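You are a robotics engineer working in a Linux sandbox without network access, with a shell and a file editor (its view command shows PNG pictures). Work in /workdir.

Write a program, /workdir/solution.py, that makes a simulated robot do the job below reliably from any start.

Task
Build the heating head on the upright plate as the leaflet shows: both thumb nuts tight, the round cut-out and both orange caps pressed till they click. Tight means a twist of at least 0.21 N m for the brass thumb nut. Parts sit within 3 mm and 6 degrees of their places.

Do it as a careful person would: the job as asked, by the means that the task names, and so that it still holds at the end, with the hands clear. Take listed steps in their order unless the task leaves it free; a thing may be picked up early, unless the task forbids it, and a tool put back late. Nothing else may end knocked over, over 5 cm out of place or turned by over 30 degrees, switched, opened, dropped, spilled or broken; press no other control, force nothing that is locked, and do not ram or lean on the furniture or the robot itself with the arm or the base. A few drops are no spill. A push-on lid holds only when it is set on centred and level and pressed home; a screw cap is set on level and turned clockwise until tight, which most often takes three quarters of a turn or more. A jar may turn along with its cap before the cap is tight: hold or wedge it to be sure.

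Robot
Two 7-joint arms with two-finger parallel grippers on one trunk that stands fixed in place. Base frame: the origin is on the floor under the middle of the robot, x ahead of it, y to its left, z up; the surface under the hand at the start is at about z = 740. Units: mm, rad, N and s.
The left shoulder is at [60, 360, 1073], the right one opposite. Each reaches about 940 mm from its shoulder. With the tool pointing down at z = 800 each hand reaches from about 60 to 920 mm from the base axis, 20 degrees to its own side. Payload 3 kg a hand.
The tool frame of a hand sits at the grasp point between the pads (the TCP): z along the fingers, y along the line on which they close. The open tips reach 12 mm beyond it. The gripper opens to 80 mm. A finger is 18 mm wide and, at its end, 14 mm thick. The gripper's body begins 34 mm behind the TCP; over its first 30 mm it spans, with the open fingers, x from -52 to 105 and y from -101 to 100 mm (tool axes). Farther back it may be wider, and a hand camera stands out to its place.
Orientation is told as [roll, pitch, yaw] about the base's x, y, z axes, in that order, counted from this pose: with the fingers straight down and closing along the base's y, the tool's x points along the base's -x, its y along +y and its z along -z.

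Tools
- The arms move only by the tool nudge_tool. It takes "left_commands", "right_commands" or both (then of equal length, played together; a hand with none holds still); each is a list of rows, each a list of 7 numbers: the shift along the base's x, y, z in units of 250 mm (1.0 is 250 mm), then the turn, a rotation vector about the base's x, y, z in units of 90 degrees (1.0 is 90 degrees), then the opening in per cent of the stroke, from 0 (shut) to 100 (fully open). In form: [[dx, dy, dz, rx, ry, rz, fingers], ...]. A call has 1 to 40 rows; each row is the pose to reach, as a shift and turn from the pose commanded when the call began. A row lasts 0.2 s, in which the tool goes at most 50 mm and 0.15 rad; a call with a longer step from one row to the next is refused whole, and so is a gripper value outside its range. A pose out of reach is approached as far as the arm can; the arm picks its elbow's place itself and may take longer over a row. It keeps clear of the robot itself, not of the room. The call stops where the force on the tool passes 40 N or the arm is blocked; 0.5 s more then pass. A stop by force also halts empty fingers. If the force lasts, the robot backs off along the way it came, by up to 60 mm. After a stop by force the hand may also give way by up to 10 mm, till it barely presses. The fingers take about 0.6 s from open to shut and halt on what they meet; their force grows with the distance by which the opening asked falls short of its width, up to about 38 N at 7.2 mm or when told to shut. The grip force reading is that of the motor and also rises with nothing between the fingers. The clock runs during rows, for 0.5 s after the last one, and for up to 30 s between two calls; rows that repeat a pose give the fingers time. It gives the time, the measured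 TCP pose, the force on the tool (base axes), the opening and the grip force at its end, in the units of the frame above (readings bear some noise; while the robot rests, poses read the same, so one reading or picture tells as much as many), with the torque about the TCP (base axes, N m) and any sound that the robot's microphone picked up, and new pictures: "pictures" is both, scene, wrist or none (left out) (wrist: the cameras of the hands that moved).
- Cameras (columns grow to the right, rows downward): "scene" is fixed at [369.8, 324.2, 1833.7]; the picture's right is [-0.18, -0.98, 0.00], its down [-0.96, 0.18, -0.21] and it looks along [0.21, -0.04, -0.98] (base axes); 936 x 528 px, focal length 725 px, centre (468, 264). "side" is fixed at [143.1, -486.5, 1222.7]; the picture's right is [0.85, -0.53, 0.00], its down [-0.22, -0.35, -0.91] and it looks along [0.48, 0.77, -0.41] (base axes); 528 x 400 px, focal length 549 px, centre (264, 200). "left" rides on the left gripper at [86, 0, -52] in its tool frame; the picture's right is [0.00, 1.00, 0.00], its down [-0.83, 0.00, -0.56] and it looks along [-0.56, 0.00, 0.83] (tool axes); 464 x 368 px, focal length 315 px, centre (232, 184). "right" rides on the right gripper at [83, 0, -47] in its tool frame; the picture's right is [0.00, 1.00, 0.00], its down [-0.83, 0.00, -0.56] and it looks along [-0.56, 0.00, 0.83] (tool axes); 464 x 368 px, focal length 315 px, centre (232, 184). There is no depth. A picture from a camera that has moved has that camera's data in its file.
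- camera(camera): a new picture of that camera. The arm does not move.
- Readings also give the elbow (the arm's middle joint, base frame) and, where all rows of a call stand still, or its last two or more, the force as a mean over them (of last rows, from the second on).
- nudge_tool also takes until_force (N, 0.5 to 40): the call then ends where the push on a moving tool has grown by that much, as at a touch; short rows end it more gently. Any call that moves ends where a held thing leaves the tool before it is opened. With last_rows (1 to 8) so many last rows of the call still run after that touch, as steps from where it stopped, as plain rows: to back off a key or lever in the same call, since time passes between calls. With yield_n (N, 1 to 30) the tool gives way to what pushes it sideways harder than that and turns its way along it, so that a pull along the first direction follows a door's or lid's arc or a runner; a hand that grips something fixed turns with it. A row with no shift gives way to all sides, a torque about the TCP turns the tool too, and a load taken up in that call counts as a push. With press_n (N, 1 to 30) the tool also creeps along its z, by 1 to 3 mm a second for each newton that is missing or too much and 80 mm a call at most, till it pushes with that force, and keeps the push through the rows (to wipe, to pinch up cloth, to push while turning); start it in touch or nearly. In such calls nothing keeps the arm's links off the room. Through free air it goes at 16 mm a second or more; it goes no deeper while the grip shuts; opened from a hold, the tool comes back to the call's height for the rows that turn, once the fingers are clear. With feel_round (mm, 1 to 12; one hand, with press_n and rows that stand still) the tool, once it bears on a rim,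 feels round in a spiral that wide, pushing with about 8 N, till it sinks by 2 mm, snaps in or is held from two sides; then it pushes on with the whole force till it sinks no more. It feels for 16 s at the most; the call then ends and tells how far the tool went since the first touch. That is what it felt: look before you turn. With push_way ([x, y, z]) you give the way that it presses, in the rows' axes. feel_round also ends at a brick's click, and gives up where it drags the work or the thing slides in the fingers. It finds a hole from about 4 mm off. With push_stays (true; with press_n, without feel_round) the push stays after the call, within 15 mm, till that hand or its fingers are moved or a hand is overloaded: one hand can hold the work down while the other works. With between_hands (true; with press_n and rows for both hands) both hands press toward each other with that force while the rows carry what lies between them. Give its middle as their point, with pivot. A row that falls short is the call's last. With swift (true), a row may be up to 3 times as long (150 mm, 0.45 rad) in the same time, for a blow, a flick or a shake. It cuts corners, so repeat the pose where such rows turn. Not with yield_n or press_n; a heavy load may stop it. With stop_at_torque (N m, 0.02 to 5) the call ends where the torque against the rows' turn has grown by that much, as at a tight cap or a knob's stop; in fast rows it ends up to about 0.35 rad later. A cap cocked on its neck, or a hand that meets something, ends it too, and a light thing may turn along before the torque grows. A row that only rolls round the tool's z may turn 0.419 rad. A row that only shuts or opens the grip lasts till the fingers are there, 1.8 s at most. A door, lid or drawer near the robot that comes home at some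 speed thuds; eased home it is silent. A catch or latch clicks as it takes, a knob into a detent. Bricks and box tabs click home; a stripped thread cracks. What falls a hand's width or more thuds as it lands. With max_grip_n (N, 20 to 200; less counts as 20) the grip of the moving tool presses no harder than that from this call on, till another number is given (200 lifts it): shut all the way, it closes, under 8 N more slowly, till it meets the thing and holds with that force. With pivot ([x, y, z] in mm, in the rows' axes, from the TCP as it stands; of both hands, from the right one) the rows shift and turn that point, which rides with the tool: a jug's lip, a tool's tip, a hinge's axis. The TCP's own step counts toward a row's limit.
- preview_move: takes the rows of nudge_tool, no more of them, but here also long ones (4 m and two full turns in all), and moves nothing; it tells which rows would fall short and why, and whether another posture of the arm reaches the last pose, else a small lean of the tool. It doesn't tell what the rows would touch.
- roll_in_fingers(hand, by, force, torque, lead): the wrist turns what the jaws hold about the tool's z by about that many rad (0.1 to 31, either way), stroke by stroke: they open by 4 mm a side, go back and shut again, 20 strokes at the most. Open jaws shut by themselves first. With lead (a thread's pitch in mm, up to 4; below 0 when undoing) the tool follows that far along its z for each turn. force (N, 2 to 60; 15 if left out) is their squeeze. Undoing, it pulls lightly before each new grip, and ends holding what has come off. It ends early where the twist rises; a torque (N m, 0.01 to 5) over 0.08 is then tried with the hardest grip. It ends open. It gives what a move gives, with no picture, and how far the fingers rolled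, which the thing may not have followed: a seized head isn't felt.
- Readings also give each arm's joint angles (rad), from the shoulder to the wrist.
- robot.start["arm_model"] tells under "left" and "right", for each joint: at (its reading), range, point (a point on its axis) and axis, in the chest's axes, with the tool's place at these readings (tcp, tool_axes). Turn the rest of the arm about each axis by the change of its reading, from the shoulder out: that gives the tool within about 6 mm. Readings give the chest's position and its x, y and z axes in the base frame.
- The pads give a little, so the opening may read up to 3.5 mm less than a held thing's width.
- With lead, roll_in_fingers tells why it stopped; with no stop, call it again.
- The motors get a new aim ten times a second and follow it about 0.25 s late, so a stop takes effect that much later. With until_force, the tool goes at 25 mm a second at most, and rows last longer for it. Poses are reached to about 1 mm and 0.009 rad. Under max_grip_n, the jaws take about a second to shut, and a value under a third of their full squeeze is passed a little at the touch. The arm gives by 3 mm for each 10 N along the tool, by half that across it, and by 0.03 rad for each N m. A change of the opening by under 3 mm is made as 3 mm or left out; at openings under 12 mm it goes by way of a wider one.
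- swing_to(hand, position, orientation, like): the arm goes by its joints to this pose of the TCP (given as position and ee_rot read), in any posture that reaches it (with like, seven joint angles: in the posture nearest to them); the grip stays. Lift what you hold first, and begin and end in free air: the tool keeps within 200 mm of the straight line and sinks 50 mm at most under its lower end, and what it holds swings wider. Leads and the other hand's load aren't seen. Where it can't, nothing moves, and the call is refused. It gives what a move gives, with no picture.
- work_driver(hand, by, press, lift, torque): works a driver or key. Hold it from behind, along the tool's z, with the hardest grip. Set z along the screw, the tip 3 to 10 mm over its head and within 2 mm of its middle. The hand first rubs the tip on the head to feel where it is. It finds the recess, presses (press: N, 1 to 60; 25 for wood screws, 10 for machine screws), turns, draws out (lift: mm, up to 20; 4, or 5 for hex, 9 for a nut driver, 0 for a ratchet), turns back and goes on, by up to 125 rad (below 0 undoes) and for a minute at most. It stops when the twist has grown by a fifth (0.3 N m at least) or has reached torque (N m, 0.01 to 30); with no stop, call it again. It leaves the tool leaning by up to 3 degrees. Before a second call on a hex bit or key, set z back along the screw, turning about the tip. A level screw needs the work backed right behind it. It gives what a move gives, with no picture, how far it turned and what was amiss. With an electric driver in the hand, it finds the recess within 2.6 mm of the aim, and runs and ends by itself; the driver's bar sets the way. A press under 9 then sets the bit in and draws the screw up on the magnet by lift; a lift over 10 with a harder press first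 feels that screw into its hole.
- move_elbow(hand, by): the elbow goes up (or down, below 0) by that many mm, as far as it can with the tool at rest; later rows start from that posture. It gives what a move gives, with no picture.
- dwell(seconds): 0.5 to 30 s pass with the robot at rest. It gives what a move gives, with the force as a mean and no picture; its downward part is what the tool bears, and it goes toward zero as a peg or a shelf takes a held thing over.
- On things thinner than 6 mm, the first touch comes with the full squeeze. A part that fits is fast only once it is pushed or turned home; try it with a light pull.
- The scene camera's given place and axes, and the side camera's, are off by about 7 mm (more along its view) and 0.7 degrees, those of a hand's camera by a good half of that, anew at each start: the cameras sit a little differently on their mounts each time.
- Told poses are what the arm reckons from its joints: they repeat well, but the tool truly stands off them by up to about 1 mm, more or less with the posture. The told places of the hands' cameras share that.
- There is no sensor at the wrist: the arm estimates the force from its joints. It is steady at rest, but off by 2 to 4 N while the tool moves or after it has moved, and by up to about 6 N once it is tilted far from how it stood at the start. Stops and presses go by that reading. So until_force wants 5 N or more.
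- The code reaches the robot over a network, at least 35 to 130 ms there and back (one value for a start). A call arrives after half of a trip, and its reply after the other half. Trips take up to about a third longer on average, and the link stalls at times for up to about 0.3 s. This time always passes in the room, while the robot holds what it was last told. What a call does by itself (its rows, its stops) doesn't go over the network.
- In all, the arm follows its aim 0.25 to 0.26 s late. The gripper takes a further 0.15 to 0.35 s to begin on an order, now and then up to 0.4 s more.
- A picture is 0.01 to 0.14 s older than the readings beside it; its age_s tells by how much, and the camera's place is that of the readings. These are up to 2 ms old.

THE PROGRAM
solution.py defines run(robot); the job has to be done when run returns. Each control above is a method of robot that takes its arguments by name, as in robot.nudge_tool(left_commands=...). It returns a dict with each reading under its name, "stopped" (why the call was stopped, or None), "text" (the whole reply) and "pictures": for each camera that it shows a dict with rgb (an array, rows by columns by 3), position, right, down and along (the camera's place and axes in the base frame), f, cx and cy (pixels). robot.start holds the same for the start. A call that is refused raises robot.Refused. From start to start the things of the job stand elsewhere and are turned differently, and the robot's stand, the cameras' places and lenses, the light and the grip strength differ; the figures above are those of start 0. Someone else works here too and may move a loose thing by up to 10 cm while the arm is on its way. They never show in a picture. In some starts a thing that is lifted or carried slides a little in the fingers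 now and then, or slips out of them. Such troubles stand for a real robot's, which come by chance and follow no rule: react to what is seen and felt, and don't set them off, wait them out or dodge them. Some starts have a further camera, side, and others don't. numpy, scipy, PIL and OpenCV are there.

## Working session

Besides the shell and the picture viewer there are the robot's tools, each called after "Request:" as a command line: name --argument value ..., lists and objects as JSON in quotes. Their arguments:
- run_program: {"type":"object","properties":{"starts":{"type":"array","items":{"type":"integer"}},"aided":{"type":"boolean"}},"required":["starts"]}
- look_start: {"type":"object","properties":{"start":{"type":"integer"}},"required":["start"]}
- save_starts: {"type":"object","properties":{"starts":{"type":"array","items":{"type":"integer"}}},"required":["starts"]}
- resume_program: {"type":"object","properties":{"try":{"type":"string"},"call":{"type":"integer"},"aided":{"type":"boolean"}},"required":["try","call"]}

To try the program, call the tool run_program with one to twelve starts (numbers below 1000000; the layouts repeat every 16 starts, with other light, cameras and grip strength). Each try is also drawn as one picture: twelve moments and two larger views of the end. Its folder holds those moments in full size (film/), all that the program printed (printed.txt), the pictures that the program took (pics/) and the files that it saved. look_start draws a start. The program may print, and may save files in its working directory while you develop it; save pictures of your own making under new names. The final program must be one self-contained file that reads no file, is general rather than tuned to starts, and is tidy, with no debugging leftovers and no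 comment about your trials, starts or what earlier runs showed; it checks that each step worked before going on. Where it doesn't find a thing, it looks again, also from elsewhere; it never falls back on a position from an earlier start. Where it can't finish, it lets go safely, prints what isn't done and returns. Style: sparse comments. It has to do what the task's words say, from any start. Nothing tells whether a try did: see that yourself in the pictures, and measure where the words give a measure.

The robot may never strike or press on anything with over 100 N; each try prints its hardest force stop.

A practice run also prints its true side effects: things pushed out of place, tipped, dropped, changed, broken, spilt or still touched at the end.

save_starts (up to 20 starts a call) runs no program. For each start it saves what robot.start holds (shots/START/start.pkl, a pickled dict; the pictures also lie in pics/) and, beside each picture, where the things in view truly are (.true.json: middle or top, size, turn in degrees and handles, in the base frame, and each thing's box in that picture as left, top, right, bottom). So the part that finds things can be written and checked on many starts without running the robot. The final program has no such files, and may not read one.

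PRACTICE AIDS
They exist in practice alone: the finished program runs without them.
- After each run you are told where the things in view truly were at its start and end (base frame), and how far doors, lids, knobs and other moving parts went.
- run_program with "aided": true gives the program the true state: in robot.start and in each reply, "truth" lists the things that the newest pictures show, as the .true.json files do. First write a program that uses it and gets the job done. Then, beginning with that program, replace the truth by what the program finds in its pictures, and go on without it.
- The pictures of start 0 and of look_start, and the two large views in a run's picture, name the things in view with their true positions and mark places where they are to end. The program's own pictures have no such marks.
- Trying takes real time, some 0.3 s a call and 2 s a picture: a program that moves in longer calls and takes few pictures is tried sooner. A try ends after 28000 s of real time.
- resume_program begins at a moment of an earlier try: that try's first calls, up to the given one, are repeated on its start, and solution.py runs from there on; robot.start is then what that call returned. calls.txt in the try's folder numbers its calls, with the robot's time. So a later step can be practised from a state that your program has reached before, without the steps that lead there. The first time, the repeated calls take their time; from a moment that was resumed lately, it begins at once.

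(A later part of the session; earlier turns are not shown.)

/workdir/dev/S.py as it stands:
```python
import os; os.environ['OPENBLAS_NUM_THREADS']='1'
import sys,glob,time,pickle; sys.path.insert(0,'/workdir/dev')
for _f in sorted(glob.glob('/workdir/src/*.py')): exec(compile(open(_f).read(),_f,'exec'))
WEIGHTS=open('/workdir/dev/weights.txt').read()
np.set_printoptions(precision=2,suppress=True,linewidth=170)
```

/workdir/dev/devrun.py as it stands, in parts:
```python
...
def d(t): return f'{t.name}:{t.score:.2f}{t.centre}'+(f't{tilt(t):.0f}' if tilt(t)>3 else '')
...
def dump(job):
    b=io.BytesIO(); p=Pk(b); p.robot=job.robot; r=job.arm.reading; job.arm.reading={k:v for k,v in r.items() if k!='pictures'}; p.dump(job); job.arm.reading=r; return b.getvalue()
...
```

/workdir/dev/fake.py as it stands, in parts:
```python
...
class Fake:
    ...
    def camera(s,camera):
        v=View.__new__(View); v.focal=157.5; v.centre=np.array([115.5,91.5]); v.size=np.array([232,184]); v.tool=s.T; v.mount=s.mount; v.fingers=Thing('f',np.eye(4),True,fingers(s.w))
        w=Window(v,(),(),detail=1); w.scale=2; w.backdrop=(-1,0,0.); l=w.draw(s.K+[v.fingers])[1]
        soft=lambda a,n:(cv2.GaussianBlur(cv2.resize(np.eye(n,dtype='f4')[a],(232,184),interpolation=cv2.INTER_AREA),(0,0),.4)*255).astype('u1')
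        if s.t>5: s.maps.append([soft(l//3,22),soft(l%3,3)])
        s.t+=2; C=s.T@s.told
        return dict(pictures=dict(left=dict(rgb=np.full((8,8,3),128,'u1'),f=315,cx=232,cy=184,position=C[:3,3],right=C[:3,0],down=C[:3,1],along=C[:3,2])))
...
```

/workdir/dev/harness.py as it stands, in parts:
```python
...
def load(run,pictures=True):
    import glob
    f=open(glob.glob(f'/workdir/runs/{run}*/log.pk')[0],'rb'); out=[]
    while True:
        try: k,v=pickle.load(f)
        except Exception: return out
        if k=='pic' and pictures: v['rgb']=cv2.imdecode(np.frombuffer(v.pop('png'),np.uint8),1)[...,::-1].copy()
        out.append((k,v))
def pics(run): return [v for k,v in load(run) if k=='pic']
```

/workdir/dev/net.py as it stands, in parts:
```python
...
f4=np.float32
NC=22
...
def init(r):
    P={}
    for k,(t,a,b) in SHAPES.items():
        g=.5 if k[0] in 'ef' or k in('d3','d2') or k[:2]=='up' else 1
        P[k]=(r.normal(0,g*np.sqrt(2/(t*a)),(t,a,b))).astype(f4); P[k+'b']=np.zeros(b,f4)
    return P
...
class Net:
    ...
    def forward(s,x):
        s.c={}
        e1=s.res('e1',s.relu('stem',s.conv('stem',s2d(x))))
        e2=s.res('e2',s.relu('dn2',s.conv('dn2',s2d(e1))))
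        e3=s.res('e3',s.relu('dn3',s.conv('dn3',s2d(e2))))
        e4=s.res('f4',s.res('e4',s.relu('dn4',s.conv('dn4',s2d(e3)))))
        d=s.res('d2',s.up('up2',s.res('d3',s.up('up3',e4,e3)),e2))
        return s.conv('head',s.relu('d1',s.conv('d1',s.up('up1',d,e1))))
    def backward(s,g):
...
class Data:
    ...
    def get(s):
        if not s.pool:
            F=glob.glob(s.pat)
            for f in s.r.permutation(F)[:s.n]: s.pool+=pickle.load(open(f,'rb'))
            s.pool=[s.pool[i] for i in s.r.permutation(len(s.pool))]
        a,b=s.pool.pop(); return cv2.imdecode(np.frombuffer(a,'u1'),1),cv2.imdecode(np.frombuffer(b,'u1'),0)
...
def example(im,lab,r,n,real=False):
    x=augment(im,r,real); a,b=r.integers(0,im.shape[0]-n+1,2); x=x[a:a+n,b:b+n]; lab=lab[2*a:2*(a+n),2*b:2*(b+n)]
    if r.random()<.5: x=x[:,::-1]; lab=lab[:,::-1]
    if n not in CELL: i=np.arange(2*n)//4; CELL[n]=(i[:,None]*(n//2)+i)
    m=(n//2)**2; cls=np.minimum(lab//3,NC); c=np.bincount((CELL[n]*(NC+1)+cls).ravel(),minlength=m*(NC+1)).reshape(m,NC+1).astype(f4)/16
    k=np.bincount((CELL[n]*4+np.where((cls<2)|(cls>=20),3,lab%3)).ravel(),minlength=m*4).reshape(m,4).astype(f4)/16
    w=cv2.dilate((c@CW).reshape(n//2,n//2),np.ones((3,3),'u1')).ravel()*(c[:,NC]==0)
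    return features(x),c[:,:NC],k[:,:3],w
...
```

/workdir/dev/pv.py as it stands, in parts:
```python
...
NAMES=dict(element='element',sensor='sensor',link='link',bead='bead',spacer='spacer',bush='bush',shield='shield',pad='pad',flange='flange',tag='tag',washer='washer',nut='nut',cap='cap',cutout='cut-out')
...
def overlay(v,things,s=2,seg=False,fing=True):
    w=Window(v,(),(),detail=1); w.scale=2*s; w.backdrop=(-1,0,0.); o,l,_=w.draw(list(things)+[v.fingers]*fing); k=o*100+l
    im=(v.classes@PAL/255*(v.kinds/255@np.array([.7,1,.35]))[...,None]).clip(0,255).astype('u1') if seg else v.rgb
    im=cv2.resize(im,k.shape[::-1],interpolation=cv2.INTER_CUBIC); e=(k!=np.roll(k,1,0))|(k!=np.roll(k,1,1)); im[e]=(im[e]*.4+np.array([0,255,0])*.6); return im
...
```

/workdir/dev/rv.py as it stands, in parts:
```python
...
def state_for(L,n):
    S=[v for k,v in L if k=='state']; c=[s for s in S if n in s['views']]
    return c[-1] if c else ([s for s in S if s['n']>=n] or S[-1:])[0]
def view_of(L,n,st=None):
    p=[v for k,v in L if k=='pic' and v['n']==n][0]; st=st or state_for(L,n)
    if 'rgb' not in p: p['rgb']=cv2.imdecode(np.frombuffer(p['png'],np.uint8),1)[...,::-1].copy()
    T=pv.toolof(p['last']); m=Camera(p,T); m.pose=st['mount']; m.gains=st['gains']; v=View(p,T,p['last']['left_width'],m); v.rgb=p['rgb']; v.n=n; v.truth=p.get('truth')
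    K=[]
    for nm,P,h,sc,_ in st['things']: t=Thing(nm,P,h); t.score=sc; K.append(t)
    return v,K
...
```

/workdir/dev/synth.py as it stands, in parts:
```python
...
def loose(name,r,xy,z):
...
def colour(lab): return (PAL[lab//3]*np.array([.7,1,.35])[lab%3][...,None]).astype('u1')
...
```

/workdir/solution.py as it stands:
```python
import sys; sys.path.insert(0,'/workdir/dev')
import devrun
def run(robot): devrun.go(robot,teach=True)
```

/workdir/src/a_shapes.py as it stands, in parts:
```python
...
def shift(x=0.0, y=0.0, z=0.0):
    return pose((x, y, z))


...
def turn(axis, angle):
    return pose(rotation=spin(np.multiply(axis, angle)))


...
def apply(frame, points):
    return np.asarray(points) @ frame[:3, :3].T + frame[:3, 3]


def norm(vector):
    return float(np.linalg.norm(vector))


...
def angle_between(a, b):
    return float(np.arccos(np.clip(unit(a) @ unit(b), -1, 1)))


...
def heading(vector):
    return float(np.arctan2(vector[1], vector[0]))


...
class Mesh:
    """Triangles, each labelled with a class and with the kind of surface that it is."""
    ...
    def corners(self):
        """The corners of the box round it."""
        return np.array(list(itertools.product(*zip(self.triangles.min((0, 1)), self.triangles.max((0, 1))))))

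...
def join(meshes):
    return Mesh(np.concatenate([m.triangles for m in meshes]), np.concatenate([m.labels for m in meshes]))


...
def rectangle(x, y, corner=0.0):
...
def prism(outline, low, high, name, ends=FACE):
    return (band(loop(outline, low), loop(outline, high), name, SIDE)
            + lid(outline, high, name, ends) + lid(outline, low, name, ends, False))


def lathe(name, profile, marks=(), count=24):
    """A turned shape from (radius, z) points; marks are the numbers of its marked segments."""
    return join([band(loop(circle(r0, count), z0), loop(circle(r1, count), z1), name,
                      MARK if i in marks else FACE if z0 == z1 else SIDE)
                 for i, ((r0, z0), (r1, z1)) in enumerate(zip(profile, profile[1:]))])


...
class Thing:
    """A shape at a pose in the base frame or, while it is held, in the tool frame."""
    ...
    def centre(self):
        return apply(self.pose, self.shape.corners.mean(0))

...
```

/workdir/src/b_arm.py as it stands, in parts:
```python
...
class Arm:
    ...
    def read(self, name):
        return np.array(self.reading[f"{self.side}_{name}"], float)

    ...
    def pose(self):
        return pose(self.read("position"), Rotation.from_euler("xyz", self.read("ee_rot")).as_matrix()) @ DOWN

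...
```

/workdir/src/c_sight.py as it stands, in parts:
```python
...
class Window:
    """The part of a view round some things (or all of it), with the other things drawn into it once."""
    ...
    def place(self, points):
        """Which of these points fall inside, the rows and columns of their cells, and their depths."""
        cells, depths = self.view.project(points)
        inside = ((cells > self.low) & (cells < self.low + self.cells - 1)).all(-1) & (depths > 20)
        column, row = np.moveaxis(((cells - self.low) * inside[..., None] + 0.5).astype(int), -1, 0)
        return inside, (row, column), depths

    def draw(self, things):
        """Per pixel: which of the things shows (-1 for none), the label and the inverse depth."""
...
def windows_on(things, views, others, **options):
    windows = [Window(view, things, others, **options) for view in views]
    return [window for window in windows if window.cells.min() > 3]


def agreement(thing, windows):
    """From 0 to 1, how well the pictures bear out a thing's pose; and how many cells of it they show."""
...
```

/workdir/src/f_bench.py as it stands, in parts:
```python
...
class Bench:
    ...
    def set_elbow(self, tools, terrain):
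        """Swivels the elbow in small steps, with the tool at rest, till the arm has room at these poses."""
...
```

```bash
cd /workdir/dev && cat pv.py | head -40; python3 - <<'E'
from harness import *
L=load('028_start104',False)
P=[v for k,v in L if k=='pic']
import collections
print(collections.Counter(x['name'] for p in P for x in p['truth']))
p=[p for p in P if p['n']==237][0]
for x in p['truth'][:6]: print(x)
print(len(p['truth']))
E
cat net.py
```

```text
"""helpers for offline perception tests"""
from S import *
import harness,json
from lib import sheet
from synth import PAL
SURVEY={s:(f'010_start{s}' if s in(19,20,22,23) else f'011_start{s}') for s in range(16,32)}
NAMES=dict(element='element',sensor='sensor',link='link',bead='bead',spacer='spacer',bush='bush',shield='shield',pad='pad',flange='flange',tag='tag',washer='washer',nut='nut',cap='cap',cutout='cut-out')
def truth(s):
    out=[]
    for f in glob.glob(f'/workdir/shots/{s%16}/pics/*.true.json'):
        for t in json.load(open(f))['things']:
            n=[k for k,v in NAMES.items() if t['name'].endswith(v)]
            if n and not any(o['centre']==t['centre'] for o in out): out.append(dict(t,name=n[0]))
    return out
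def toolof(last): return pose(last['left_position'],Rotation.from_euler('xyz',last['left_ee_rot']).as_matrix())@DOWN
def told_mount(p): return inverse(toolof(p['last']))@pose(p['position'],Rotation.from_matrix(np.transpose([p['right'],p['down'],p['along']])).as_matrix())
def mount_thing(M): return Thing('camera',M,True,prism(rectangle(1,1),-1,1,'background'))
def load_views(run,sel=lambda p:True):
    P=[p for p in harness.pics(run) if p['side']=='left' and sel(p)]; m=Camera(P[0],toolof(P[0]['last'])); m.balance(P[:20]); V=[]
    for p in P: v=View(p,toolof(p['last']),p['last']['left_width'],m); v.rgb=p['rgb']; v.n=p['n']; V.append(v)
    return V,m
def overlay(v,things,s=2,seg=False,fing=True):
    w=Window(v,(),(),detail=1); w.scale=2*s; w.backdrop=(-1,0,0.); o,l,_=w.draw(list(things)+[v.fingers]*fing); k=o*100+l
    im=(v.classes@PAL/255*(v.kinds/255@np.array([.7,1,.35]))[...,None]).clip(0,255).astype('u1') if seg else v.rgb
    im=cv2.resize(im,k.shape[::-1],interpolation=cv2.INTER_CUBIC); e=(k!=np.roll(k,1,0))|(k!=np.roll(k,1,1)); im[e]=(im[e]*.4+np.array([0,255,0])*.6); return im
def crop(v,things,t,n=120,s=2,**kw):
    im=np.pad(overlay(v,things,s,**kw),((n,n),(n,n),(0,0))); c=((v.project(t.centre,t.held)[0]+.5)*2*s).astype(int).clip(0,(464*s,368*s))+n
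    return im[c[1]-n//2:c[1]+n//2,c[0]-n//2:c[0]+n//2]
def desc(t): return f'{t.name:8s}{t.centre} tilt {angle_between(t.pose[:3,2],Z)/DEG:.0f} yaw {heading(t.pose[:3,0] if abs(t.pose[2,2])>.7 else t.pose[:3,2])/DEG:.0f}'
def load_scene(s):
    V,m=load_views(SURVEY[s]); K,m.pose=pickle.load(open(f'/workdir/data/scene_{s}.pk','rb')); return V,[Thing(n,p) for n,p in K]
def best_views(t,V,K,n=2):
    W=windows_on([t],V,K,detail=1); W.sort(key=lambda w:-agreement(t,[w])[1]); return [w.view for w in W[:n]]
Counter({'blue ceramic bead': 274, 'steel spacer': 274, 'white ceramic bush': 274, 'hairpin heating element': 137, 'brass heat sensor': 137, 'red thermal link': 137, 'steel heat shield': 137, 'brown insulating pad': 137, 'black flange': 137, 'yellow earth tag': 137, 'steel washer': 137, 'brass thumb nut': 137, 'orange terminal cap': 137})
{'name': 'hairpin heating element', 'centre': [705.0, 401.0, 852.0], 'size': [46.0, 8.0, 120.0], 'yaw': -90.0, 'tilt': 1, 'foot_top_z': [792.0, 913.0]}
{'name': 'brass heat sensor', 'centre': [705.0, 363.0, 847.0], 'size': [13.0, 13.0, 46.0], 'yaw': -29.0, 'tilt': 0, 'foot_top_z': [824.0, 870.0]}
{'name': 'red thermal link', 'centre': [706.0, 437.0, 850.0], 'size': [13.0, 13.0, 37.0], 'yaw': -31.0, 'tilt': 0, 'foot_top_z': [832.0, 869.0]}
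{'name': 'blue ceramic bead', 'centre': [704.0, 382.0, 863.0], 'size': [15.0, 15.0, 13.0], 'yaw': 66.0, 'tilt': 1, 'foot_top_z': [856.0, 870.0]}
{'name': 'steel spacer', 'centre': [705.0, 345.0, 863.0], 'size': [16.0, 16.0, 18.0], 'yaw': 41.0, 'tilt': 0, 'foot_top_z': [854.0, 872.0]}
{'name': 'white ceramic bush', 'centre': [624.0, 603.0, 775.0], 'size': [15.0, 15.0, 19.0], 'yaw': -90.0, 'tilt': 0, 'foot_top_z': [766.0, 785.0]}
16
import os; os.environ['OPENBLAS_NUM_THREADS']='1'
import sys,time,pickle,glob
import numpy as np, cv2
cv2.setNumThreads(1)
from scipy.linalg.blas import sgemm
f4=np.float32
NC=22
C1,C2,C3,C4=24,32,40,40
SHAPES=dict(stem=(9,12,C1),e1=(9,C1,C1),dn2=(1,4*C1,C2),e2=(9,C2,C2),dn3=(1,4*C2,C3),e3=(9,C3,C3),dn4=(1,4*C3,C4),e4=(9,C4,C4),f4=(9,C4,C4),
            up3=(1,C4,C3),d3=(9,C3,C3),up2=(1,C3,C2),d2=(9,C2,C2),up1=(1,C2,C1),d1=(9,C1,32),head=(1,32,NC+3))
def init(r):
    P={}
    for k,(t,a,b) in SHAPES.items():
        g=.5 if k[0] in 'ef' or k in('d3','d2') or k[:2]=='up' else 1
        P[k]=(r.normal(0,g*np.sqrt(2/(t*a)),(t,a,b))).astype(f4); P[k+'b']=np.zeros(b,f4)
    return P
def s2d(x): n,h,w,c=x.shape; return x.reshape(n,h//2,2,w//2,2,c).transpose(0,1,3,2,4,5).reshape(n,h//2,w//2,4*c)
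def d2s(x): n,h,w,c=x.shape; return x.reshape(n,h,w,2,2,c//4).transpose(0,1,3,2,4,5).reshape(n,2*h,2*w,c//4)
def padflat(x):
    n,h,w,c=x.shape; m=n*(h+1)*(w+1); b=np.zeros((m+2*(w+2),c),f4); b[w+2:w+2+m].reshape(n,h+1,w+1,c)[:,:h,:w]=x; return b,m
def offs(w): return [(dy*(w+1)+dx) for dy in range(3) for dx in range(3)]
CH=1024
class Net:
    def __init__(s,P): s.P=P; s.G={k:np.zeros_like(v) for k,v in P.items()}
    def conv(s,k,x):
        W=s.P[k]; n,h,w,c=x.shape
        if len(W)==1:
            x=np.ascontiguousarray(x).reshape(-1,c); s.c[k]=x; y=x@W[0]; y+=s.P[k+'b']; return y.reshape(n,h,w,-1)
        b,m=padflat(x); s.c[k]=b; y=np.empty((m,W.shape[2]),f4); y[:]=s.P[k+'b']; O=offs(w); ch=min(CH,900000//(W.shape[1]*W.shape[2]))
        for a in range(0,m,ch):
            e=min(m,a+ch); yy=y[a:e].T
            for t,o in enumerate(O): sgemm(1.,W[t].T,b[a+o:e+o].T,1.,yy,overwrite_c=1)
        return y.reshape(n,h+1,w+1,-1)[:,:h,:w]
    def back(s,k,g,need=True):
        W=s.P[k]; n,h,w,c=g.shape; b=s.c[k]; G=s.G[k]
        if len(W)==1:
            g=np.ascontiguousarray(g).reshape(-1,c); G[0]+=b.T@g; s.G[k+'b']+=np.ones(len(g),f4)@g; return (g@W[0].T).reshape(n,h,w,-1)
        gb,m=padflat(g); O=offs(w); s.G[k+'b']+=np.ones(len(gb),f4)@gb; y=np.zeros((m,W.shape[1]),f4) if need else None; WT=np.ascontiguousarray(W.transpose(0,2,1)); ch=min(CH,900000//(W.shape[1]*W.shape[2]))
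        for a in range(0,m,ch):
            e=min(m,a+ch); gg=gb[a+w+2:e+w+2].T
            for t,o in enumerate(O): sgemm(1.,gg,b[a+o:e+o].T,1.,G[t].T,trans_b=1,overwrite_c=1)
            if need:
                yy=y[a:e].T
                for t,o in enumerate(O): sgemm(1.,WT[8-t].T,gb[a+o:e+o].T,1.,yy,overwrite_c=1)
        return y.reshape(n,h+1,w+1,-1)[:,:h,:w] if need else None
    def relu(s,k,y): y=np.maximum(y,f4(0)); s.c[k+'r']=y; return y
    def res(s,k,x): return s.relu(k,s.conv(k,x)+x)
    def up(s,k,x,e):
        y=s.conv(k,x); n,h,w,c=y.shape; return (e.reshape(n,h,2,w,2,c)+y[:,:,None,:,None]).reshape(e.shape)
    def forward(s,x):
        s.c={}
        e1=s.res('e1',s.relu('stem',s.conv('stem',s2d(x))))
        e2=s.res('e2',s.relu('dn2',s.conv('dn2',s2d(e1))))
        e3=s.res('e3',s.relu('dn3',s.conv('dn3',s2d(e2))))
        e4=s.res('f4',s.res('e4',s.relu('dn4',s.conv('dn4',s2d(e3)))))
        d=s.res('d2',s.up('up2',s.res('d3',s.up('up3',e4,e3)),e2))
        return s.conv('head',s.relu('d1',s.conv('d1',s.up('up1',d,e1))))
    def backward(s,g):
        R=lambda k,g:g*(s.c[k+'r']>0)
        def res(k,g): g=R(k,g); return s.back(k,g)+g
        def pool(g): g=g[:,::2]+g[:,1::2]; return g[:,:,::2]+g[:,:,1::2]
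        g1=s.back('d1',R('d1',s.back('head',g)))
        g2=res('d2',s.back('up1',pool(g1))); g3=res('d3',s.back('up2',pool(g2)))
        g=res('e4',res('f4',s.back('up3',pool(g3))))
        g=res('e3',d2s(s.back('dn4',R('dn4',g)))+g3)
        g=res('e2',d2s(s.back('dn3',R('dn3',g)))+g2)
        g=res('e1',d2s(s.back('dn2',R('dn2',g)))+g1)
        s.back('stem',R('stem',g),False)
MIX=np.array([[1,1,1],[6,-6,0],[3,3,-6]],f4).T
def features(rgb): return np.log((rgb.astype(f4)+30)/np.array([170,160,145],f4))@MIX
def softmax(z): z=np.exp(z-z.max(-1,keepdims=True)); return z/z.sum(-1,keepdims=True)
def predict(P,rgb):
    z=Net(P).forward(features(rgb)[None])[0]; return softmax(z[...,:NC]),softmax(z[...,NC:])
NOISE=np.random.default_rng(0).normal(size=(512,512,4)).astype(f4)
def augment(im,r,real=False):
    x=im.astype(f4)
    if r.random()<(.25 if real else .7): x=cv2.GaussianBlur(x,(0,0),r.uniform(.3,1.0 if real else 1.45))
    if r.random()<(.1 if real else .35): x=cv2.addWeighted(x,1+(k:=r.uniform(.2,1)),cv2.GaussianBlur(x,(0,0),r.uniform(.7,1.5)),-k,0)
    k=.7 if real else 1; sat=1+r.normal(0,.08*k); M=(np.eye(3)*sat+(1-sat)/3)*np.exp(r.normal(0,.012,3)+r.normal(0,.015)*np.array([1,0,-1])+r.normal(0,.10*k))
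    x=cv2.transform(x,np.c_[M.T,np.full(3,r.normal(0,5*k))]); h,w=x.shape[:2]; a,b=r.integers(0,512-h,2); n=NOISE[a:a+h,b:b+w]
    n=n[...,:3]*f4(r.uniform(0,1))+n[...,3:]*f4(r.uniform(.3,1))
    if r.random()<.5: n=cv2.GaussianBlur(n,(0,0),r.uniform(.4,.8))*f4(1.5)
    x+=n*f4(r.uniform(0,1)**1.5*(3 if real else 5.5)); return x.clip(0,255)
CW=np.array([.35,.7,.6,.8,2.2,.6,1.2,1.8,1.8,1.5,2,1,.8,1,1.6,2.6,1.2,2,1.8,1.8,.35,.7,0],f4)
class Data:
    def __init__(s,pattern,r,n=6): s.pat,s.r,s.n,s.pool=pattern,r,n,[]
    def get(s):
        if not s.pool:
            F=glob.glob(s.pat)
            for f in s.r.permutation(F)[:s.n]: s.pool+=pickle.load(open(f,'rb'))
            s.pool=[s.pool[i] for i in s.r.permutation(len(s.pool))]
        a,b=s.pool.pop(); return cv2.imdecode(np.frombuffer(a,'u1'),1),cv2.imdecode(np.frombuffer(b,'u1'),0)
CELL={}
def example(im,lab,r,n,real=False):
    x=augment(im,r,real); a,b=r.integers(0,im.shape[0]-n+1,2); x=x[a:a+n,b:b+n]; lab=lab[2*a:2*(a+n),2*b:2*(b+n)]
    if r.random()<.5: x=x[:,::-1]; lab=lab[:,::-1]
    if n not in CELL: i=np.arange(2*n)//4; CELL[n]=(i[:,None]*(n//2)+i)
    m=(n//2)**2; cls=np.minimum(lab//3,NC); c=np.bincount((CELL[n]*(NC+1)+cls).ravel(),minlength=m*(NC+1)).reshape(m,NC+1).astype(f4)/16
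    k=np.bincount((CELL[n]*4+np.where((cls<2)|(cls>=20),3,lab%3)).ravel(),minlength=m*4).reshape(m,4).astype(f4)/16
    w=cv2.dilate((c@CW).reshape(n//2,n//2),np.ones((3,3),'u1')).ravel()*(c[:,NC]==0)
    return features(x),c[:,:NC],k[:,:3],w
def ns(G):
    A=G/(np.linalg.norm(G)+1e-12); t=A.shape[0]>A.shape[1]
    if t: A=A.T
    for _ in range(5): B=A@A.T; A=3.4445*A+(-4.775*B+2.0315*B@B)@A
    return A.T if t else A
def quant(W,step):
    s=np.maximum(np.sqrt((W**2).mean())*step,1e-6); return np.round(W/s).clip(-127,127)*s
def train(out,minutes,lr,start=None,realp=0.,seed=0,batch=8,n=112,qstep=0,wd=.02):
    r=np.random.default_rng(seed); P=pickle.load(open(start,'rb')) if start else init(r); net=Net(P); O={}
    D=Data('/workdir/data/syn_*.pkl',r); DR=Data('/workdir/data/real_*.pkl',r); t0=time.process_time(); step=0; acc=np.zeros(3); last=0; one=np.ones(NC,f4)
    while (fr:=(time.process_time()-t0)/60/minutes)<1:
        step+=1; a=lr*min(step/100,1,(1-fr)/.7+.01)
        if qstep and fr>.5: net.P={k:(quant(v,qstep).astype(f4) if v.ndim==3 else v) for k,v in P.items()}
        for j in range(batch):
            real=r.random()<realp; x,c,k,w=example(*(DR if real else D).get(),r,n,real)
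            z=net.forward(x[None]); sh=z.shape; z=z.reshape(-1,NC+3); e=np.exp(z.clip(-30,30)); p=e[:,:NC]/(e[:,:NC]@one)[:,None]; q=e[:,NC:]/(e[:,NC:]@one[:3])[:,None]; ks=(k@one[:3])[:,None]
            g=np.empty_like(z); g[:,:NC]=p-c; g[:,NC:]=(q*ks-k)*(1+k[:,2:])*f4(.7); g*=w[:,None]/f4(len(w)*batch); g+=z*f4(2e-6/len(w)/batch); net.backward(g.reshape(sh))
            if j<3: acc+=((w@(c*np.log((c+1e-9)/(p+1e-9)))).sum()/len(w),(w@(k*np.log((k+1e-9)/(q*ks+1e-9)))).sum()/len(w),1)
        gn=np.sqrt(sum((g**2).sum() for g in net.G.values())); ref=gn if step==1 else .98*ref+.02*min(gn,3*ref); sc=f4(min(1,1.5*ref/gn))
        for k in SHAPES:
            g=np.vstack([net.G[k].reshape(-1,SHAPES[k][2]),net.G[k+'b']])*sc; net.G[k][:]=0; net.G[k+'b'][:]=0
            if step==1: O[k]=dict(M=g*0,V=g*0,L=g@g.T,R=g.T@g,QL=np.eye(len(g),dtype=f4),QR=np.eye(g.shape[1],dtype=f4))
            o=O[k]; o['M']+=(g-o['M'])*f4(.06); QL,QR=o['QL'],o['QR']; h=QL.T@g@QR; o['V']+=(h*h-o['V'])*f4(.01); v=o['V']/f4(1-.99**step)
            u=QL@((QL.T@o['M']@QR)/(np.sqrt(v+v.mean()*f4(1e-7))+f4(1e-12)))@QR.T*f4(a)
            P[k]-=u[:-1].reshape(P[k].shape)+f4(a*wd)*P[k]; P[k+'b']-=u[-1]
            o['L']+=(g@g.T-o['L'])*f4(.01); o['R']+=(g.T@g-o['R'])*f4(.01)
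            if step%(10 if step<200 else 50)==3:
                NL,NR=(np.linalg.eigh(o[x].astype(float))[1].astype(f4) for x in 'LR'); o['V']=((NL.T@QL)**2)@o['V']@((QR.T@NR)**2); o['QL'],o['QR']=NL,NR
        if time.time()-last>min(120,minutes*12):
            last=time.time(); print(f'{fr:.2f} step {step} loss {acc[0]/acc[2]:.4f} {acc[1]/acc[2]:.4f}',flush=True); acc[:]=0; pickle.dump(P,open(out,'wb'))
    pickle.dump(P,open(out,'wb'))
if __name__=='__main__': train(**eval('dict('+sys.argv[1]+')'))
```

```bash
cd /workdir/dev && df -h /workdir | tail -1; ls ../data | wc -l; du -sh ../data; grep "^# head\|verified" ../runs/028_start104/calls.log | grep -B1 "verified sp\|verified shi\|verified pad" | cut -c1-40; python3 rv.py 028_start104 168,173,208,213
```

```text
/dev/vda        252G  3.6G   78G   5% /
106
1.1G	../data
# head [173] plate [705.47, 399.71, 852.
# verified spacer:0.50[705.9 456.  860.1
--
# head [193] plate [705.49, 399.91, 852.
# verified spacer:0.59[704.9 343.8 860.9
--
# head [213] plate [705.97, 399.61, 852.
# verified shield:0.72[706.3 399.7 866.3
--
# head [235] plate [706.19, 399.54, 853.
# verified pad:0.89[706.  399.4 878.4] [
```

```bash
cd /workdir/dev && python3 rv.py 028_start104 168,173,213,235
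```

```text
(no output)
```

View /workdir/v/a.png

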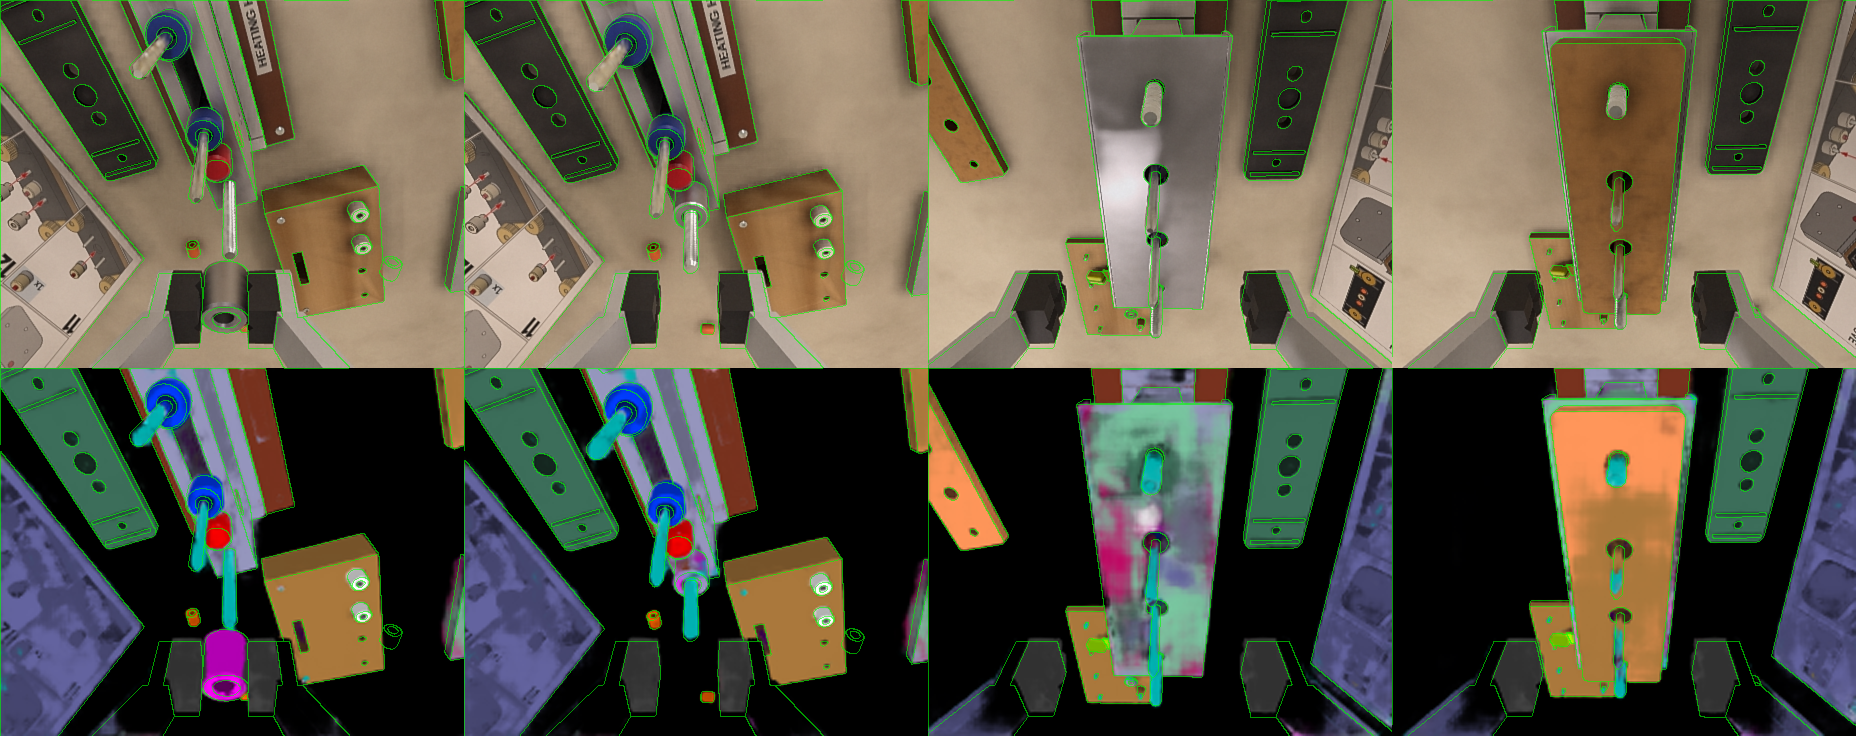

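```bash
cd /workdir/dev && cat > joblab.py <<'E'
"""labels for the pictures of job runs: joblab.py show RUN n,n.. | gen RUN.."""
from devrun import *
import pv,rv,synth
from lib import sheet
IGN=66; C=CLASSES.index
BALL=lathe('bead',[(np.sin(a),-np.cos(a)) for a in np.linspace(0,np.pi,7)],count=12)
def ball(c,r): return Thing('x',shift(*c),False,Mesh(BALL.triangles*r,IGN))
def short(x): return [k for k,v in pv.NAMES.items() if x['name'].endswith(v)][0]
def tl(P): return angle_between(P[:3,2],Z)/DEG
def tilt_off(name,P,x):
    a=tl(P); return min(abs(a-x['tilt']),abs(180-a-x['tilt'])) if name in EITHER_WAY_UP else abs(a-x['tilt'])
def mk(n,P,h=False,sc=0): t=Thing(n,P,h); t.score=sc; return t
EXTRA=('nut','cap','cutout')
class Run:
    def __init__(s,run):
        s.L=harness.load(run,False); s.S=[v for k,v in s.L if k=='state']; s.pics={v['n']:v for k,v in s.L if k=='pic'}
        seen={}
        for st in s.S:
            for n,P,h,sc,hd in st['things']:
                if n in HOLDS and not hd: seen[P.tobytes()]=(mk(n,P,h,sc),st['n'])
        s.pool=list(seen.values())
    def scene(s,n):
        st=rv.state_for(s.L,n); v,K=rv.view_of(s.L,n,st); s.pics[n].pop('rgb'); heads=[t for t,x in zip(K,st['things']) if x[4]]
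        fix=[t for t in K if t.name not in HOLDS and t not in heads]; plate=heads[0]; head=[plate]; loose=[]; held=None; U=[]; used=[]
        def seat(name,c):
            for sp in STEPS:
                if sp.name==name:
                    t=Thing(name,plate.pose@pose(sp.seat)); t.place=pose(sp.seat)
                    if norm(t.centre-c)<(3.2 if name!='tag' else 6): return t
        holding=[t for t in K if t.held]
        for x in v.truth or []:
            name,c=short(x),np.array(x['centre']); t=seat(name,c); used.append((name,c))
            if t and x['tilt']%180<8 or t and name in EITHER_WAY_UP and x['tilt']>172:
                if name=='sensor': t.place=t.place@turn(Z,x['yaw']*DEG-heading(plate.pose[:3,0]))
                own=[h for h in heads if h.name==name and norm(h.centre-c)<3]
                if own and name=='tag': t.place=inverse(plate.pose)@own[0].pose
                head.append(t); continue
            if norm(c-v.tool[:3,3])<(70 if name in LARGE else 35) and c[2]>TABLE+20 and holding and holding[0].name==name:
                cand=[holding[0]]+[t for t,m in s.pool if t.held and t.name==name and abs(m-n)<25]
                e=[norm(apply(v.tool,t.centre)-c)+.15*tilt_off(name,v.tool@t.pose,x)+.3*(i>0) for i,t in enumerate(cand)]
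                if min(e)<3.0: held=mk(name,cand[np.argmin(e)].pose,True); continue
            else:
                cand=[t for t,m in s.pool if not t.held and t.name==name and norm(t.centre-c)<2.6 and tilt_off(name,t.pose,x)<8]
                if cand: b=max(cand,key=lambda t:t.score-.1*norm(t.centre-c)); loose.append(mk(name,b.pose)); continue
                if x['tilt']<3 and name not in LARGE+('tag',): loose.append(mk(name,pose(c-MESHES[name].corners.mean(0)))); continue
            U.append(ball(c,norm(np.ptp(MESHES[name].corners,axis=0))/2+3))
        odd=[]
        for name in EXTRA:
            w=lambda t:apply(v.tool,t.centre) if t.held else t.centre
            c=[t for t in K if t.name==name and not any(norm(w(t)-p)<(9 if m==name else 6) for m,p in used) and (t.held or t in heads or t.centre[2]<775 and t.score>.5 and t.centre[0]>295 and t.centre[1]>-150)]
            if not c: odd.append(name); continue
            t=max(c,key=lambda t:t.score+2*t.held+(t in heads))
            if t.held: held=t
            elif t in heads: t.place=inverse(plate.pose)@t.pose; q=seat(name,t.centre); head.append(q or t)
            else:
                loose.append(t)
                if t.score<.65: odd.append(name)
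        others=fix+loose+[held]*bool(held)
        whole=Thing('head',plate.pose,shape=join([p.shape.at(p.place) for p in head])); fit([whole],windows_on([whole],[v],others,detail=2),(1,1,.7,.004,.015,.015),(3,2,1.2),play=.05)
        for p in head: p.pose=whole.pose@p.place
        K=others+head; weak=[]
        for t in K:
            W=windows_on([t],[v],K,detail=2)
            if not W: continue
            t.score,area=agreement(t,W)
            if area<8: continue
            if t is not plate:
                spread=(.5,.5,.3,.012,.012,.15 if t.name in('tag','sensor') else .01) if t in head else (.4,.3,.6,.01,.02,.01) if t.held else (.7,.7,.5,.01,.01,.01)
                P=t.pose; fit([t],W,spread,(2,1.5,1.2),play=.05); sc=agreement(t,W)[0]
                if sc<t.score-.01: t.pose=P
                else: t.score=sc
            if t.score<.45 and t.name in HOLDS: weak.append(t)
        for t in list(weak):
            if t.name in EXTRA and t in loose and t.score<.2 and not any(m==t.name and norm(t.centre-p)<4 for m,p in used): K.remove(t); weak.remove(t); U.append(ball(t.centre,20)); odd.append(t.name)
        return v,K,U,odd,weak
def labels(v,K,unknown=(),odd=(),weak=()):
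    w=Window(v,(),(),detail=1); w.scale=4; w.backdrop=(-1,0,0.)
    o,l,near=w.draw([*K,v.fingers]); l=np.where(near>0,l,0).astype('u1')
    P=cv2.resize(v.classes,None,fx=4,fy=4,interpolation=cv2.INTER_LINEAR); best=P.argmax(-1); fg=P[...,0]<128
    u,r=np.meshgrid((np.arange(l.shape[1])+.5)/4-.5,(np.arange(l.shape[0])+.5)/4-.5); cam=v.camera()
    ray=np.dstack([(u-v.centre[0])/v.focal,(r-v.centre[1])/v.focal,np.ones_like(u)])@cam[:3,:3].T
    G=cam[:3,3]+ray*((TABLE-cam[2,3])/np.minimum(ray[...,2],-1e-3))[...,None]
    D=lambda m,k:cv2.dilate(m.astype('u1'),cv2.getStructuringElement(cv2.MORPH_ELLIPSE,(2*k+1,2*k+1)))>0
    free=near==0; other=free&(G[...,1]<-60)&~D(l>2,6); onT=(G[...,0]>290)&(G[...,0]<1000)&(G[...,1]>-750)
    out=l.copy(); keep=np.isin(best,[C('wood'),C('leaflet'),C('base')])
    out[other&fg&onT]=np.where(keep,best*3,C('clutter')*3)[other&fg&onT]
    wood=other&(best==C('wood')); out[other&D(wood,3)&D(~wood,3)]=IGN; out[other&(best==C('leaflet'))]=IGN
    out[other&~onT&fg]=IGN; out[other&(np.abs(P[...,0]-128.)<70)]=IGN
    out[free&D(l//3==C('leaflet'),4)]=IGN
    lf=[t for t in K if t.name=='leaflet']; U=list(unknown)+[Thing('x',t.pose,False,Mesh(prism(rectangle(165,175)+(160,0),0,3,'bead').triangles,IGN)+Mesh(prism(rectangle(90,175)+(220,0),0,230,'bead').triangles,IGN)) for t in lf]
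    if U:
        _,_,n2=w.draw(U); out[(n2>near)&((l//3!=C('leaflet'))|(n2>near*1.3))&(~free|~other|fg)]=IGN
        _,_,n3=w.draw(list(unknown)); out[n3>near]=IGN
    for n in odd: out[D((P[...,C(n)]>60)&~D((l>5)&(l//3!=C('wood'))&(l//3!=C('base')),3)&(G[...,0]>290)&(G[...,1]<950),12)]=IGN
    for t in weak:
        m=o==K.index(t); out[D(m,2)&D(~m,2)]=IGN
    return out
def paint(l): return np.where((l==IGN)[...,None],np.array([0,90,90],'u1'),synth.colour(np.where(l==IGN,0,l)))
def white(v): return (v.rgb*v.mount.gains).clip(0,255).astype('u1')
RARE=np.array([0,.02,.03,.06,1,.03,.5,1,1,.8,1.3,.2,.12,.12,1.2,2,.7,1.5,1,1,.02,.12,0])
def crops(v,lab,r,n):
    im=white(v); cl=np.minimum(lab[2::4,2::4]//3,22); cnt=np.bincount(cl.ravel(),minlength=23); p=(RARE/np.sqrt(cnt+16))[cl]
    err=(1-np.take_along_axis(v.classes,np.minimum(cl,21)[...,None],-1)[...,0]/255)*(cl<22); err=cv2.erode(err,np.ones((2,2)))**2
    e=err*(RARE[cl]+RARE[v.classes.argmax(-1)]+.03); p=(p/p.sum()+e/(e.sum()+30)).ravel()+1e-9; out=[]
    for i in r.choice(len(p),n,p=p/p.sum()):
        y,x=(np.array(divmod(i,cl.shape[1]))*2+r.normal(0,18,2)-72).astype(int).clip(0,(368-144,464-144))
        out.append((cv2.imencode('.jpg',im[y:y+144,x:x+144],[cv2.IMWRITE_JPEG_QUALITY,98,cv2.IMWRITE_JPEG_SAMPLING_FACTOR,cv2.IMWRITE_JPEG_SAMPLING_FACTOR_444])[1].tobytes(),cv2.imencode('.png',lab[2*y:2*y+288,2*x:2*x+288])[1].tobytes()))
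    return out
if __name__=='__main__':
    if sys.argv[1]=='show':
        R=Run(sys.argv[2]); cols=[]
        for n in eval(sys.argv[3]+','):
            v,K,U,odd,weak=R.scene(n); print(n,len(U),odd,[d(t) for t in weak]); lab=labels(v,K,U,odd,weak); cols.append(np.vstack([pv.overlay(v,K,1),paint(lab)[::2,::2]]))
        cv2.imwrite('/workdir/v/a.png',np.hstack(cols)[...,::-1])
    else:
        r=np.random.default_rng(1)
        for run in sys.argv[2:]:
            R=Run(run); A=[]; last=R.S[-1]['n']; dull=0
            for n,p in R.pics.items():
                if n<4 or n>last or not p.get('truth'): continue
                v,K,U,odd,weak=R.scene(n); close=min(norm(v.camera()[:3,3]-(apply(v.tool,t.centre) if t.held else t.centre)) for t in K if t.name in HOLDS)<190
                A+=crops(v,labels(v,K,U,odd,weak),r,12 if close else 7)
            A=[A[i] for i in r.permutation(len(A))]
            for f in glob.glob(f'/workdir/data/real_j{run}_*.pkl'): os.remove(f)
            k=max(1,round(len(A)/400))
            for i in range(k): pickle.dump(A[i::k],open(f'/workdir/data/real_j{run}_{i}.pkl','wb'))
            print(run,len(A),f'{time.process_time():.0f}s',flush=True)
E
time python3 joblab.py show 028_start99 55,89,114,142
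```

```text
55 0 ['nut', 'cutout'] []
89 0 ['nut', 'cutout'] ['pad:0.41[417.78 168.81 745.03]', 'cutout:0.29[686.9  496.61 748.28]t94', 'element:0.08[604.83 249.95 852.88]']
114 1 ['nut', 'cutout'] []
142 1 ['nut', 'cutout'] ['shield:0.19[715.32 301.27 746.25]', 'cap:0.38[699.24 406.52 746.5 ]t88']
real	0m2.283s
user	0m2.055s
sys	0m0.216s
```

View /workdir/v/a.png

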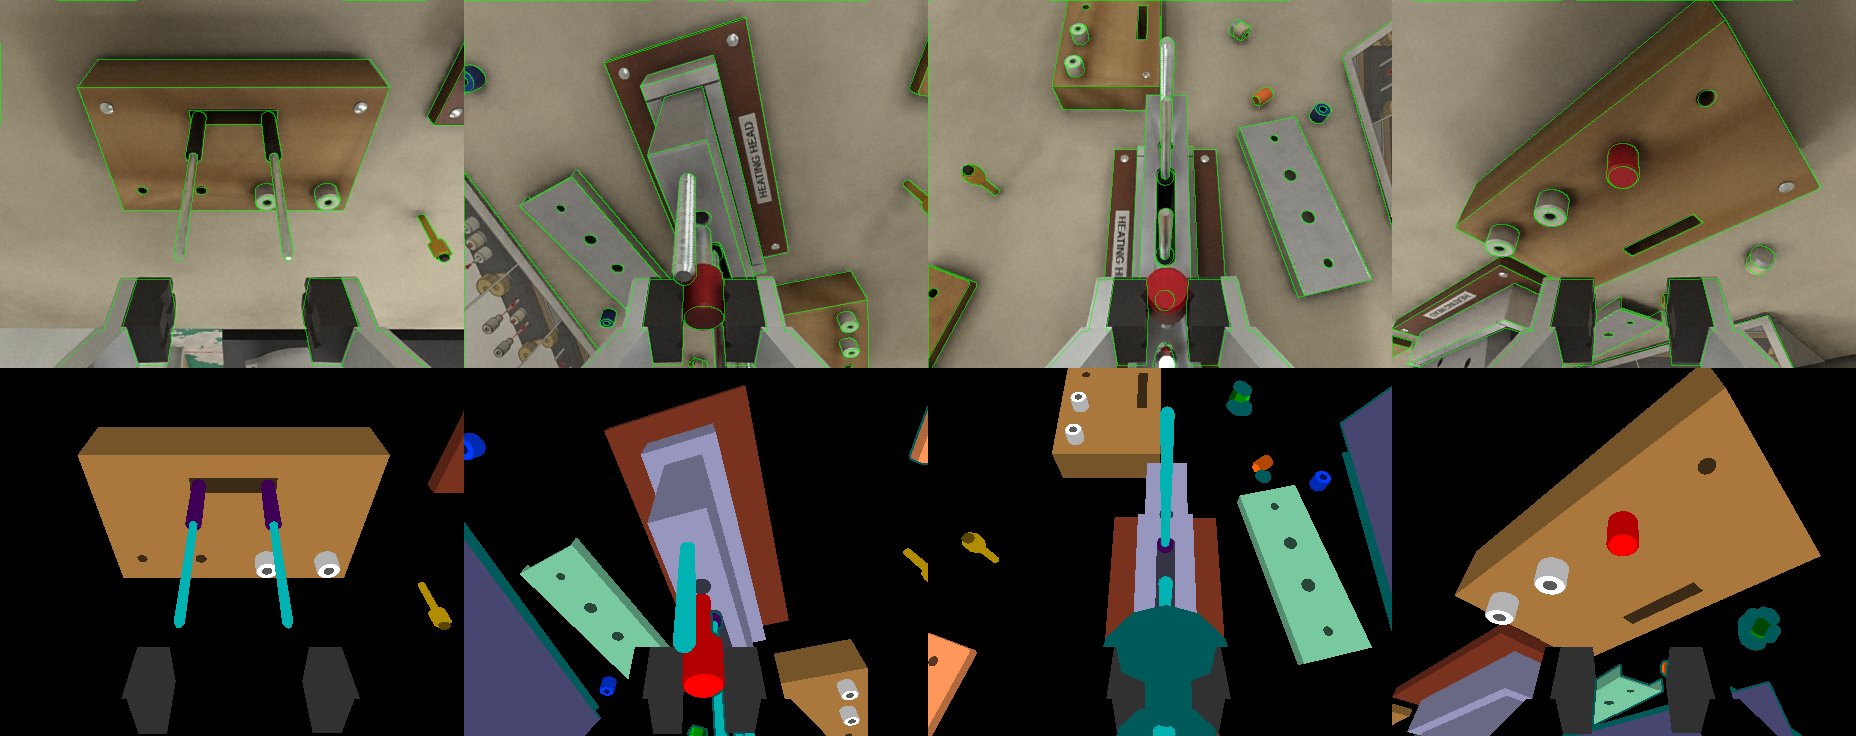

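```bash
cd /workdir/dev
(python3 joblab.py gen 028_start96 028_start97 > /tmp/a.txt 2>&1 & python3 joblab.py gen 028_start99 028_start104 027_start0 > /tmp/b.txt 2>&1; wait); cat /tmp/a.txt /tmp/b.txt; ls *.pkl; history | tail -1; cat build.py
```

```text
028_start96 1501 34s
028_start97 1208 60s
028_start99 787 17s
028_start104 1472 51s
027_start0 2391 109s
n1.pkl
n2.pkl
t0.002.pkl
t0.003.pkl
t0.006.pkl
t0.008.pkl
"""build.py NET [qstep] : writes dev/weights.txt ; build.py : concatenates src into solution.py"""
import sys,pickle,glob,lzma,base64,numpy as np
def pack(net,q):
    sys.path.insert(0,'/workdir/dev'); from net import SHAPES
    P=pickle.load(open(net,'rb')); out=b''
    for k in SHAPES:
        W=P[k]; s=np.maximum(np.sqrt((W**2).mean((0,1)))*q,np.abs(W).max((0,1))/126).clip(1e-4).astype('<f2')
        out+=np.round(W/s.astype('f4')).clip(-127,127).astype('i1').tobytes()+s.tobytes()+P[k+'b'].astype('<f2').tobytes()
    t=base64.b85encode(lzma.compress(out,format=lzma.FORMAT_XZ,filters=[dict(id=lzma.FILTER_LZMA2,preset=9,lc=0,lp=0,pb=0)])).decode()
    open('/workdir/dev/weights.txt','w').write('\n'.join(t[i:i+120] for i in range(0,len(t),120))); print(len(out),len(t))
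def source():
    return ''.join(open(f).read() for f in sorted(glob.glob('/workdir/src/*.py')))+'\n\nWEIGHTS = """\n'+open('/workdir/dev/weights.txt').read()+'\n"""\n'
if __name__=='__main__':
    if len(sys.argv)>1: pack(sys.argv[1],float(sys.argv[2]) if len(sys.argv)>2 else .04)
    else: open('/workdir/solution.py','w').write(source())
```

```bash
cd /workdir/dev && python3 - <<'E'
s=open('net.py').read()
a=s.index('def train('); b=s.index("        gn=np.sqrt(")
s=s[:a]+'''def shared(P):
    import mmap
    out={}
    for k,v in P.items(): out[k]=np.frombuffer(mmap.mmap(-1,v.nbytes),f4).reshape(v.shape); out[k][:]=v
    return out
def train(out,minutes,lr,start=None,realp=0.,seed=0,batch=6,n=112,wd=.02):
    import multiprocessing as mp
    P=shared(pickle.load(open(start,'rb')) if start else init(np.random.default_rng(seed))); net=Net(P); G2=shared(net.G); O={}; here,there=mp.Pipe(); child=os.fork()==0
    r=np.random.default_rng([seed,child]); D=Data('/workdir/data/syn_*.pkl',r); DR=Data('/workdir/data/real_*.pkl',r,12); t0=time.time(); step=0; acc=np.zeros((2,3)); last=t0; one=np.ones(NC,f4)
    def work():
        for j in range(batch):
            real=r.random()<realp; x,c,k,w=example(*(DR if real else D).get(),r,n,real)
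            z=net.forward(x[None]); sh=z.shape; z=z.reshape(-1,NC+3); e=np.exp(z.clip(-30,30)); p=e[:,:NC]/(e[:,:NC]@one)[:,None]; q=e[:,NC:]/(e[:,NC:]@one[:3])[:,None]; ks=(k@one[:3])[:,None]
            g=np.empty_like(z); g[:,:NC]=p-c; g[:,NC:]=(q*ks-k)*(1+k[:,2:])*f4(.7); g*=w[:,None]/f4(len(w)*batch*2); g+=z*f4(1e-6/len(w)/batch); net.backward(g.reshape(sh))
            if j<3 and not child: acc[int(real)]+=((w@(c*np.log((c+1e-9)/(p+1e-9)))).sum()/len(w),(w@(k*np.log((k+1e-9)/(q*ks+1e-9)))).sum()/len(w),1)
    if child:
        net.G=G2; here.close()
        try:
            while there.recv(): work(); there.send(1)
        finally: os._exit(0)
    save=lambda:pickle.dump({k:np.array(v) for k,v in P.items()},open(out,'wb'))
    while (fr:=(time.time()-t0)/60/minutes)<1:
        step+=1; a=lr*min(step/100,1,(1-fr)/.7+.01)
        here.send(1); work(); here.recv()
        for k in G2: net.G[k]+=G2[k]; G2[k][:]=0
'''+s[b:]
a=s.index("        if time.time()-last>")
s=s[:a]+'''        if time.time()-last>minutes*10:
            last=time.time(); print(f'{fr:.2f} step {step} syn/real',np.round(acc[:,:2]/(acc[:,2:]+1e-9),4).tolist(),flush=True); acc[:]=0; save()
    save(); here.send(0); print('end',step,np.round(acc[:,:2]/(acc[:,2:]+1e-9),4).tolist())
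if __name__=='__main__': train(**eval('dict('+sys.argv[1]+')'))
'''
open('net.py','w').write(s)
E
nohup python3 net.py "out='n3.pkl',minutes=25,lr=.002,start='n2.pkl',realp=.5" > n3.log 2>&1 &
sleep 280; cat /workdir/dev/n3.log
```

```text
0.17 step 4278 syn/real [[0.1887, 0.0833], [0.1303, 0.0637]]
```

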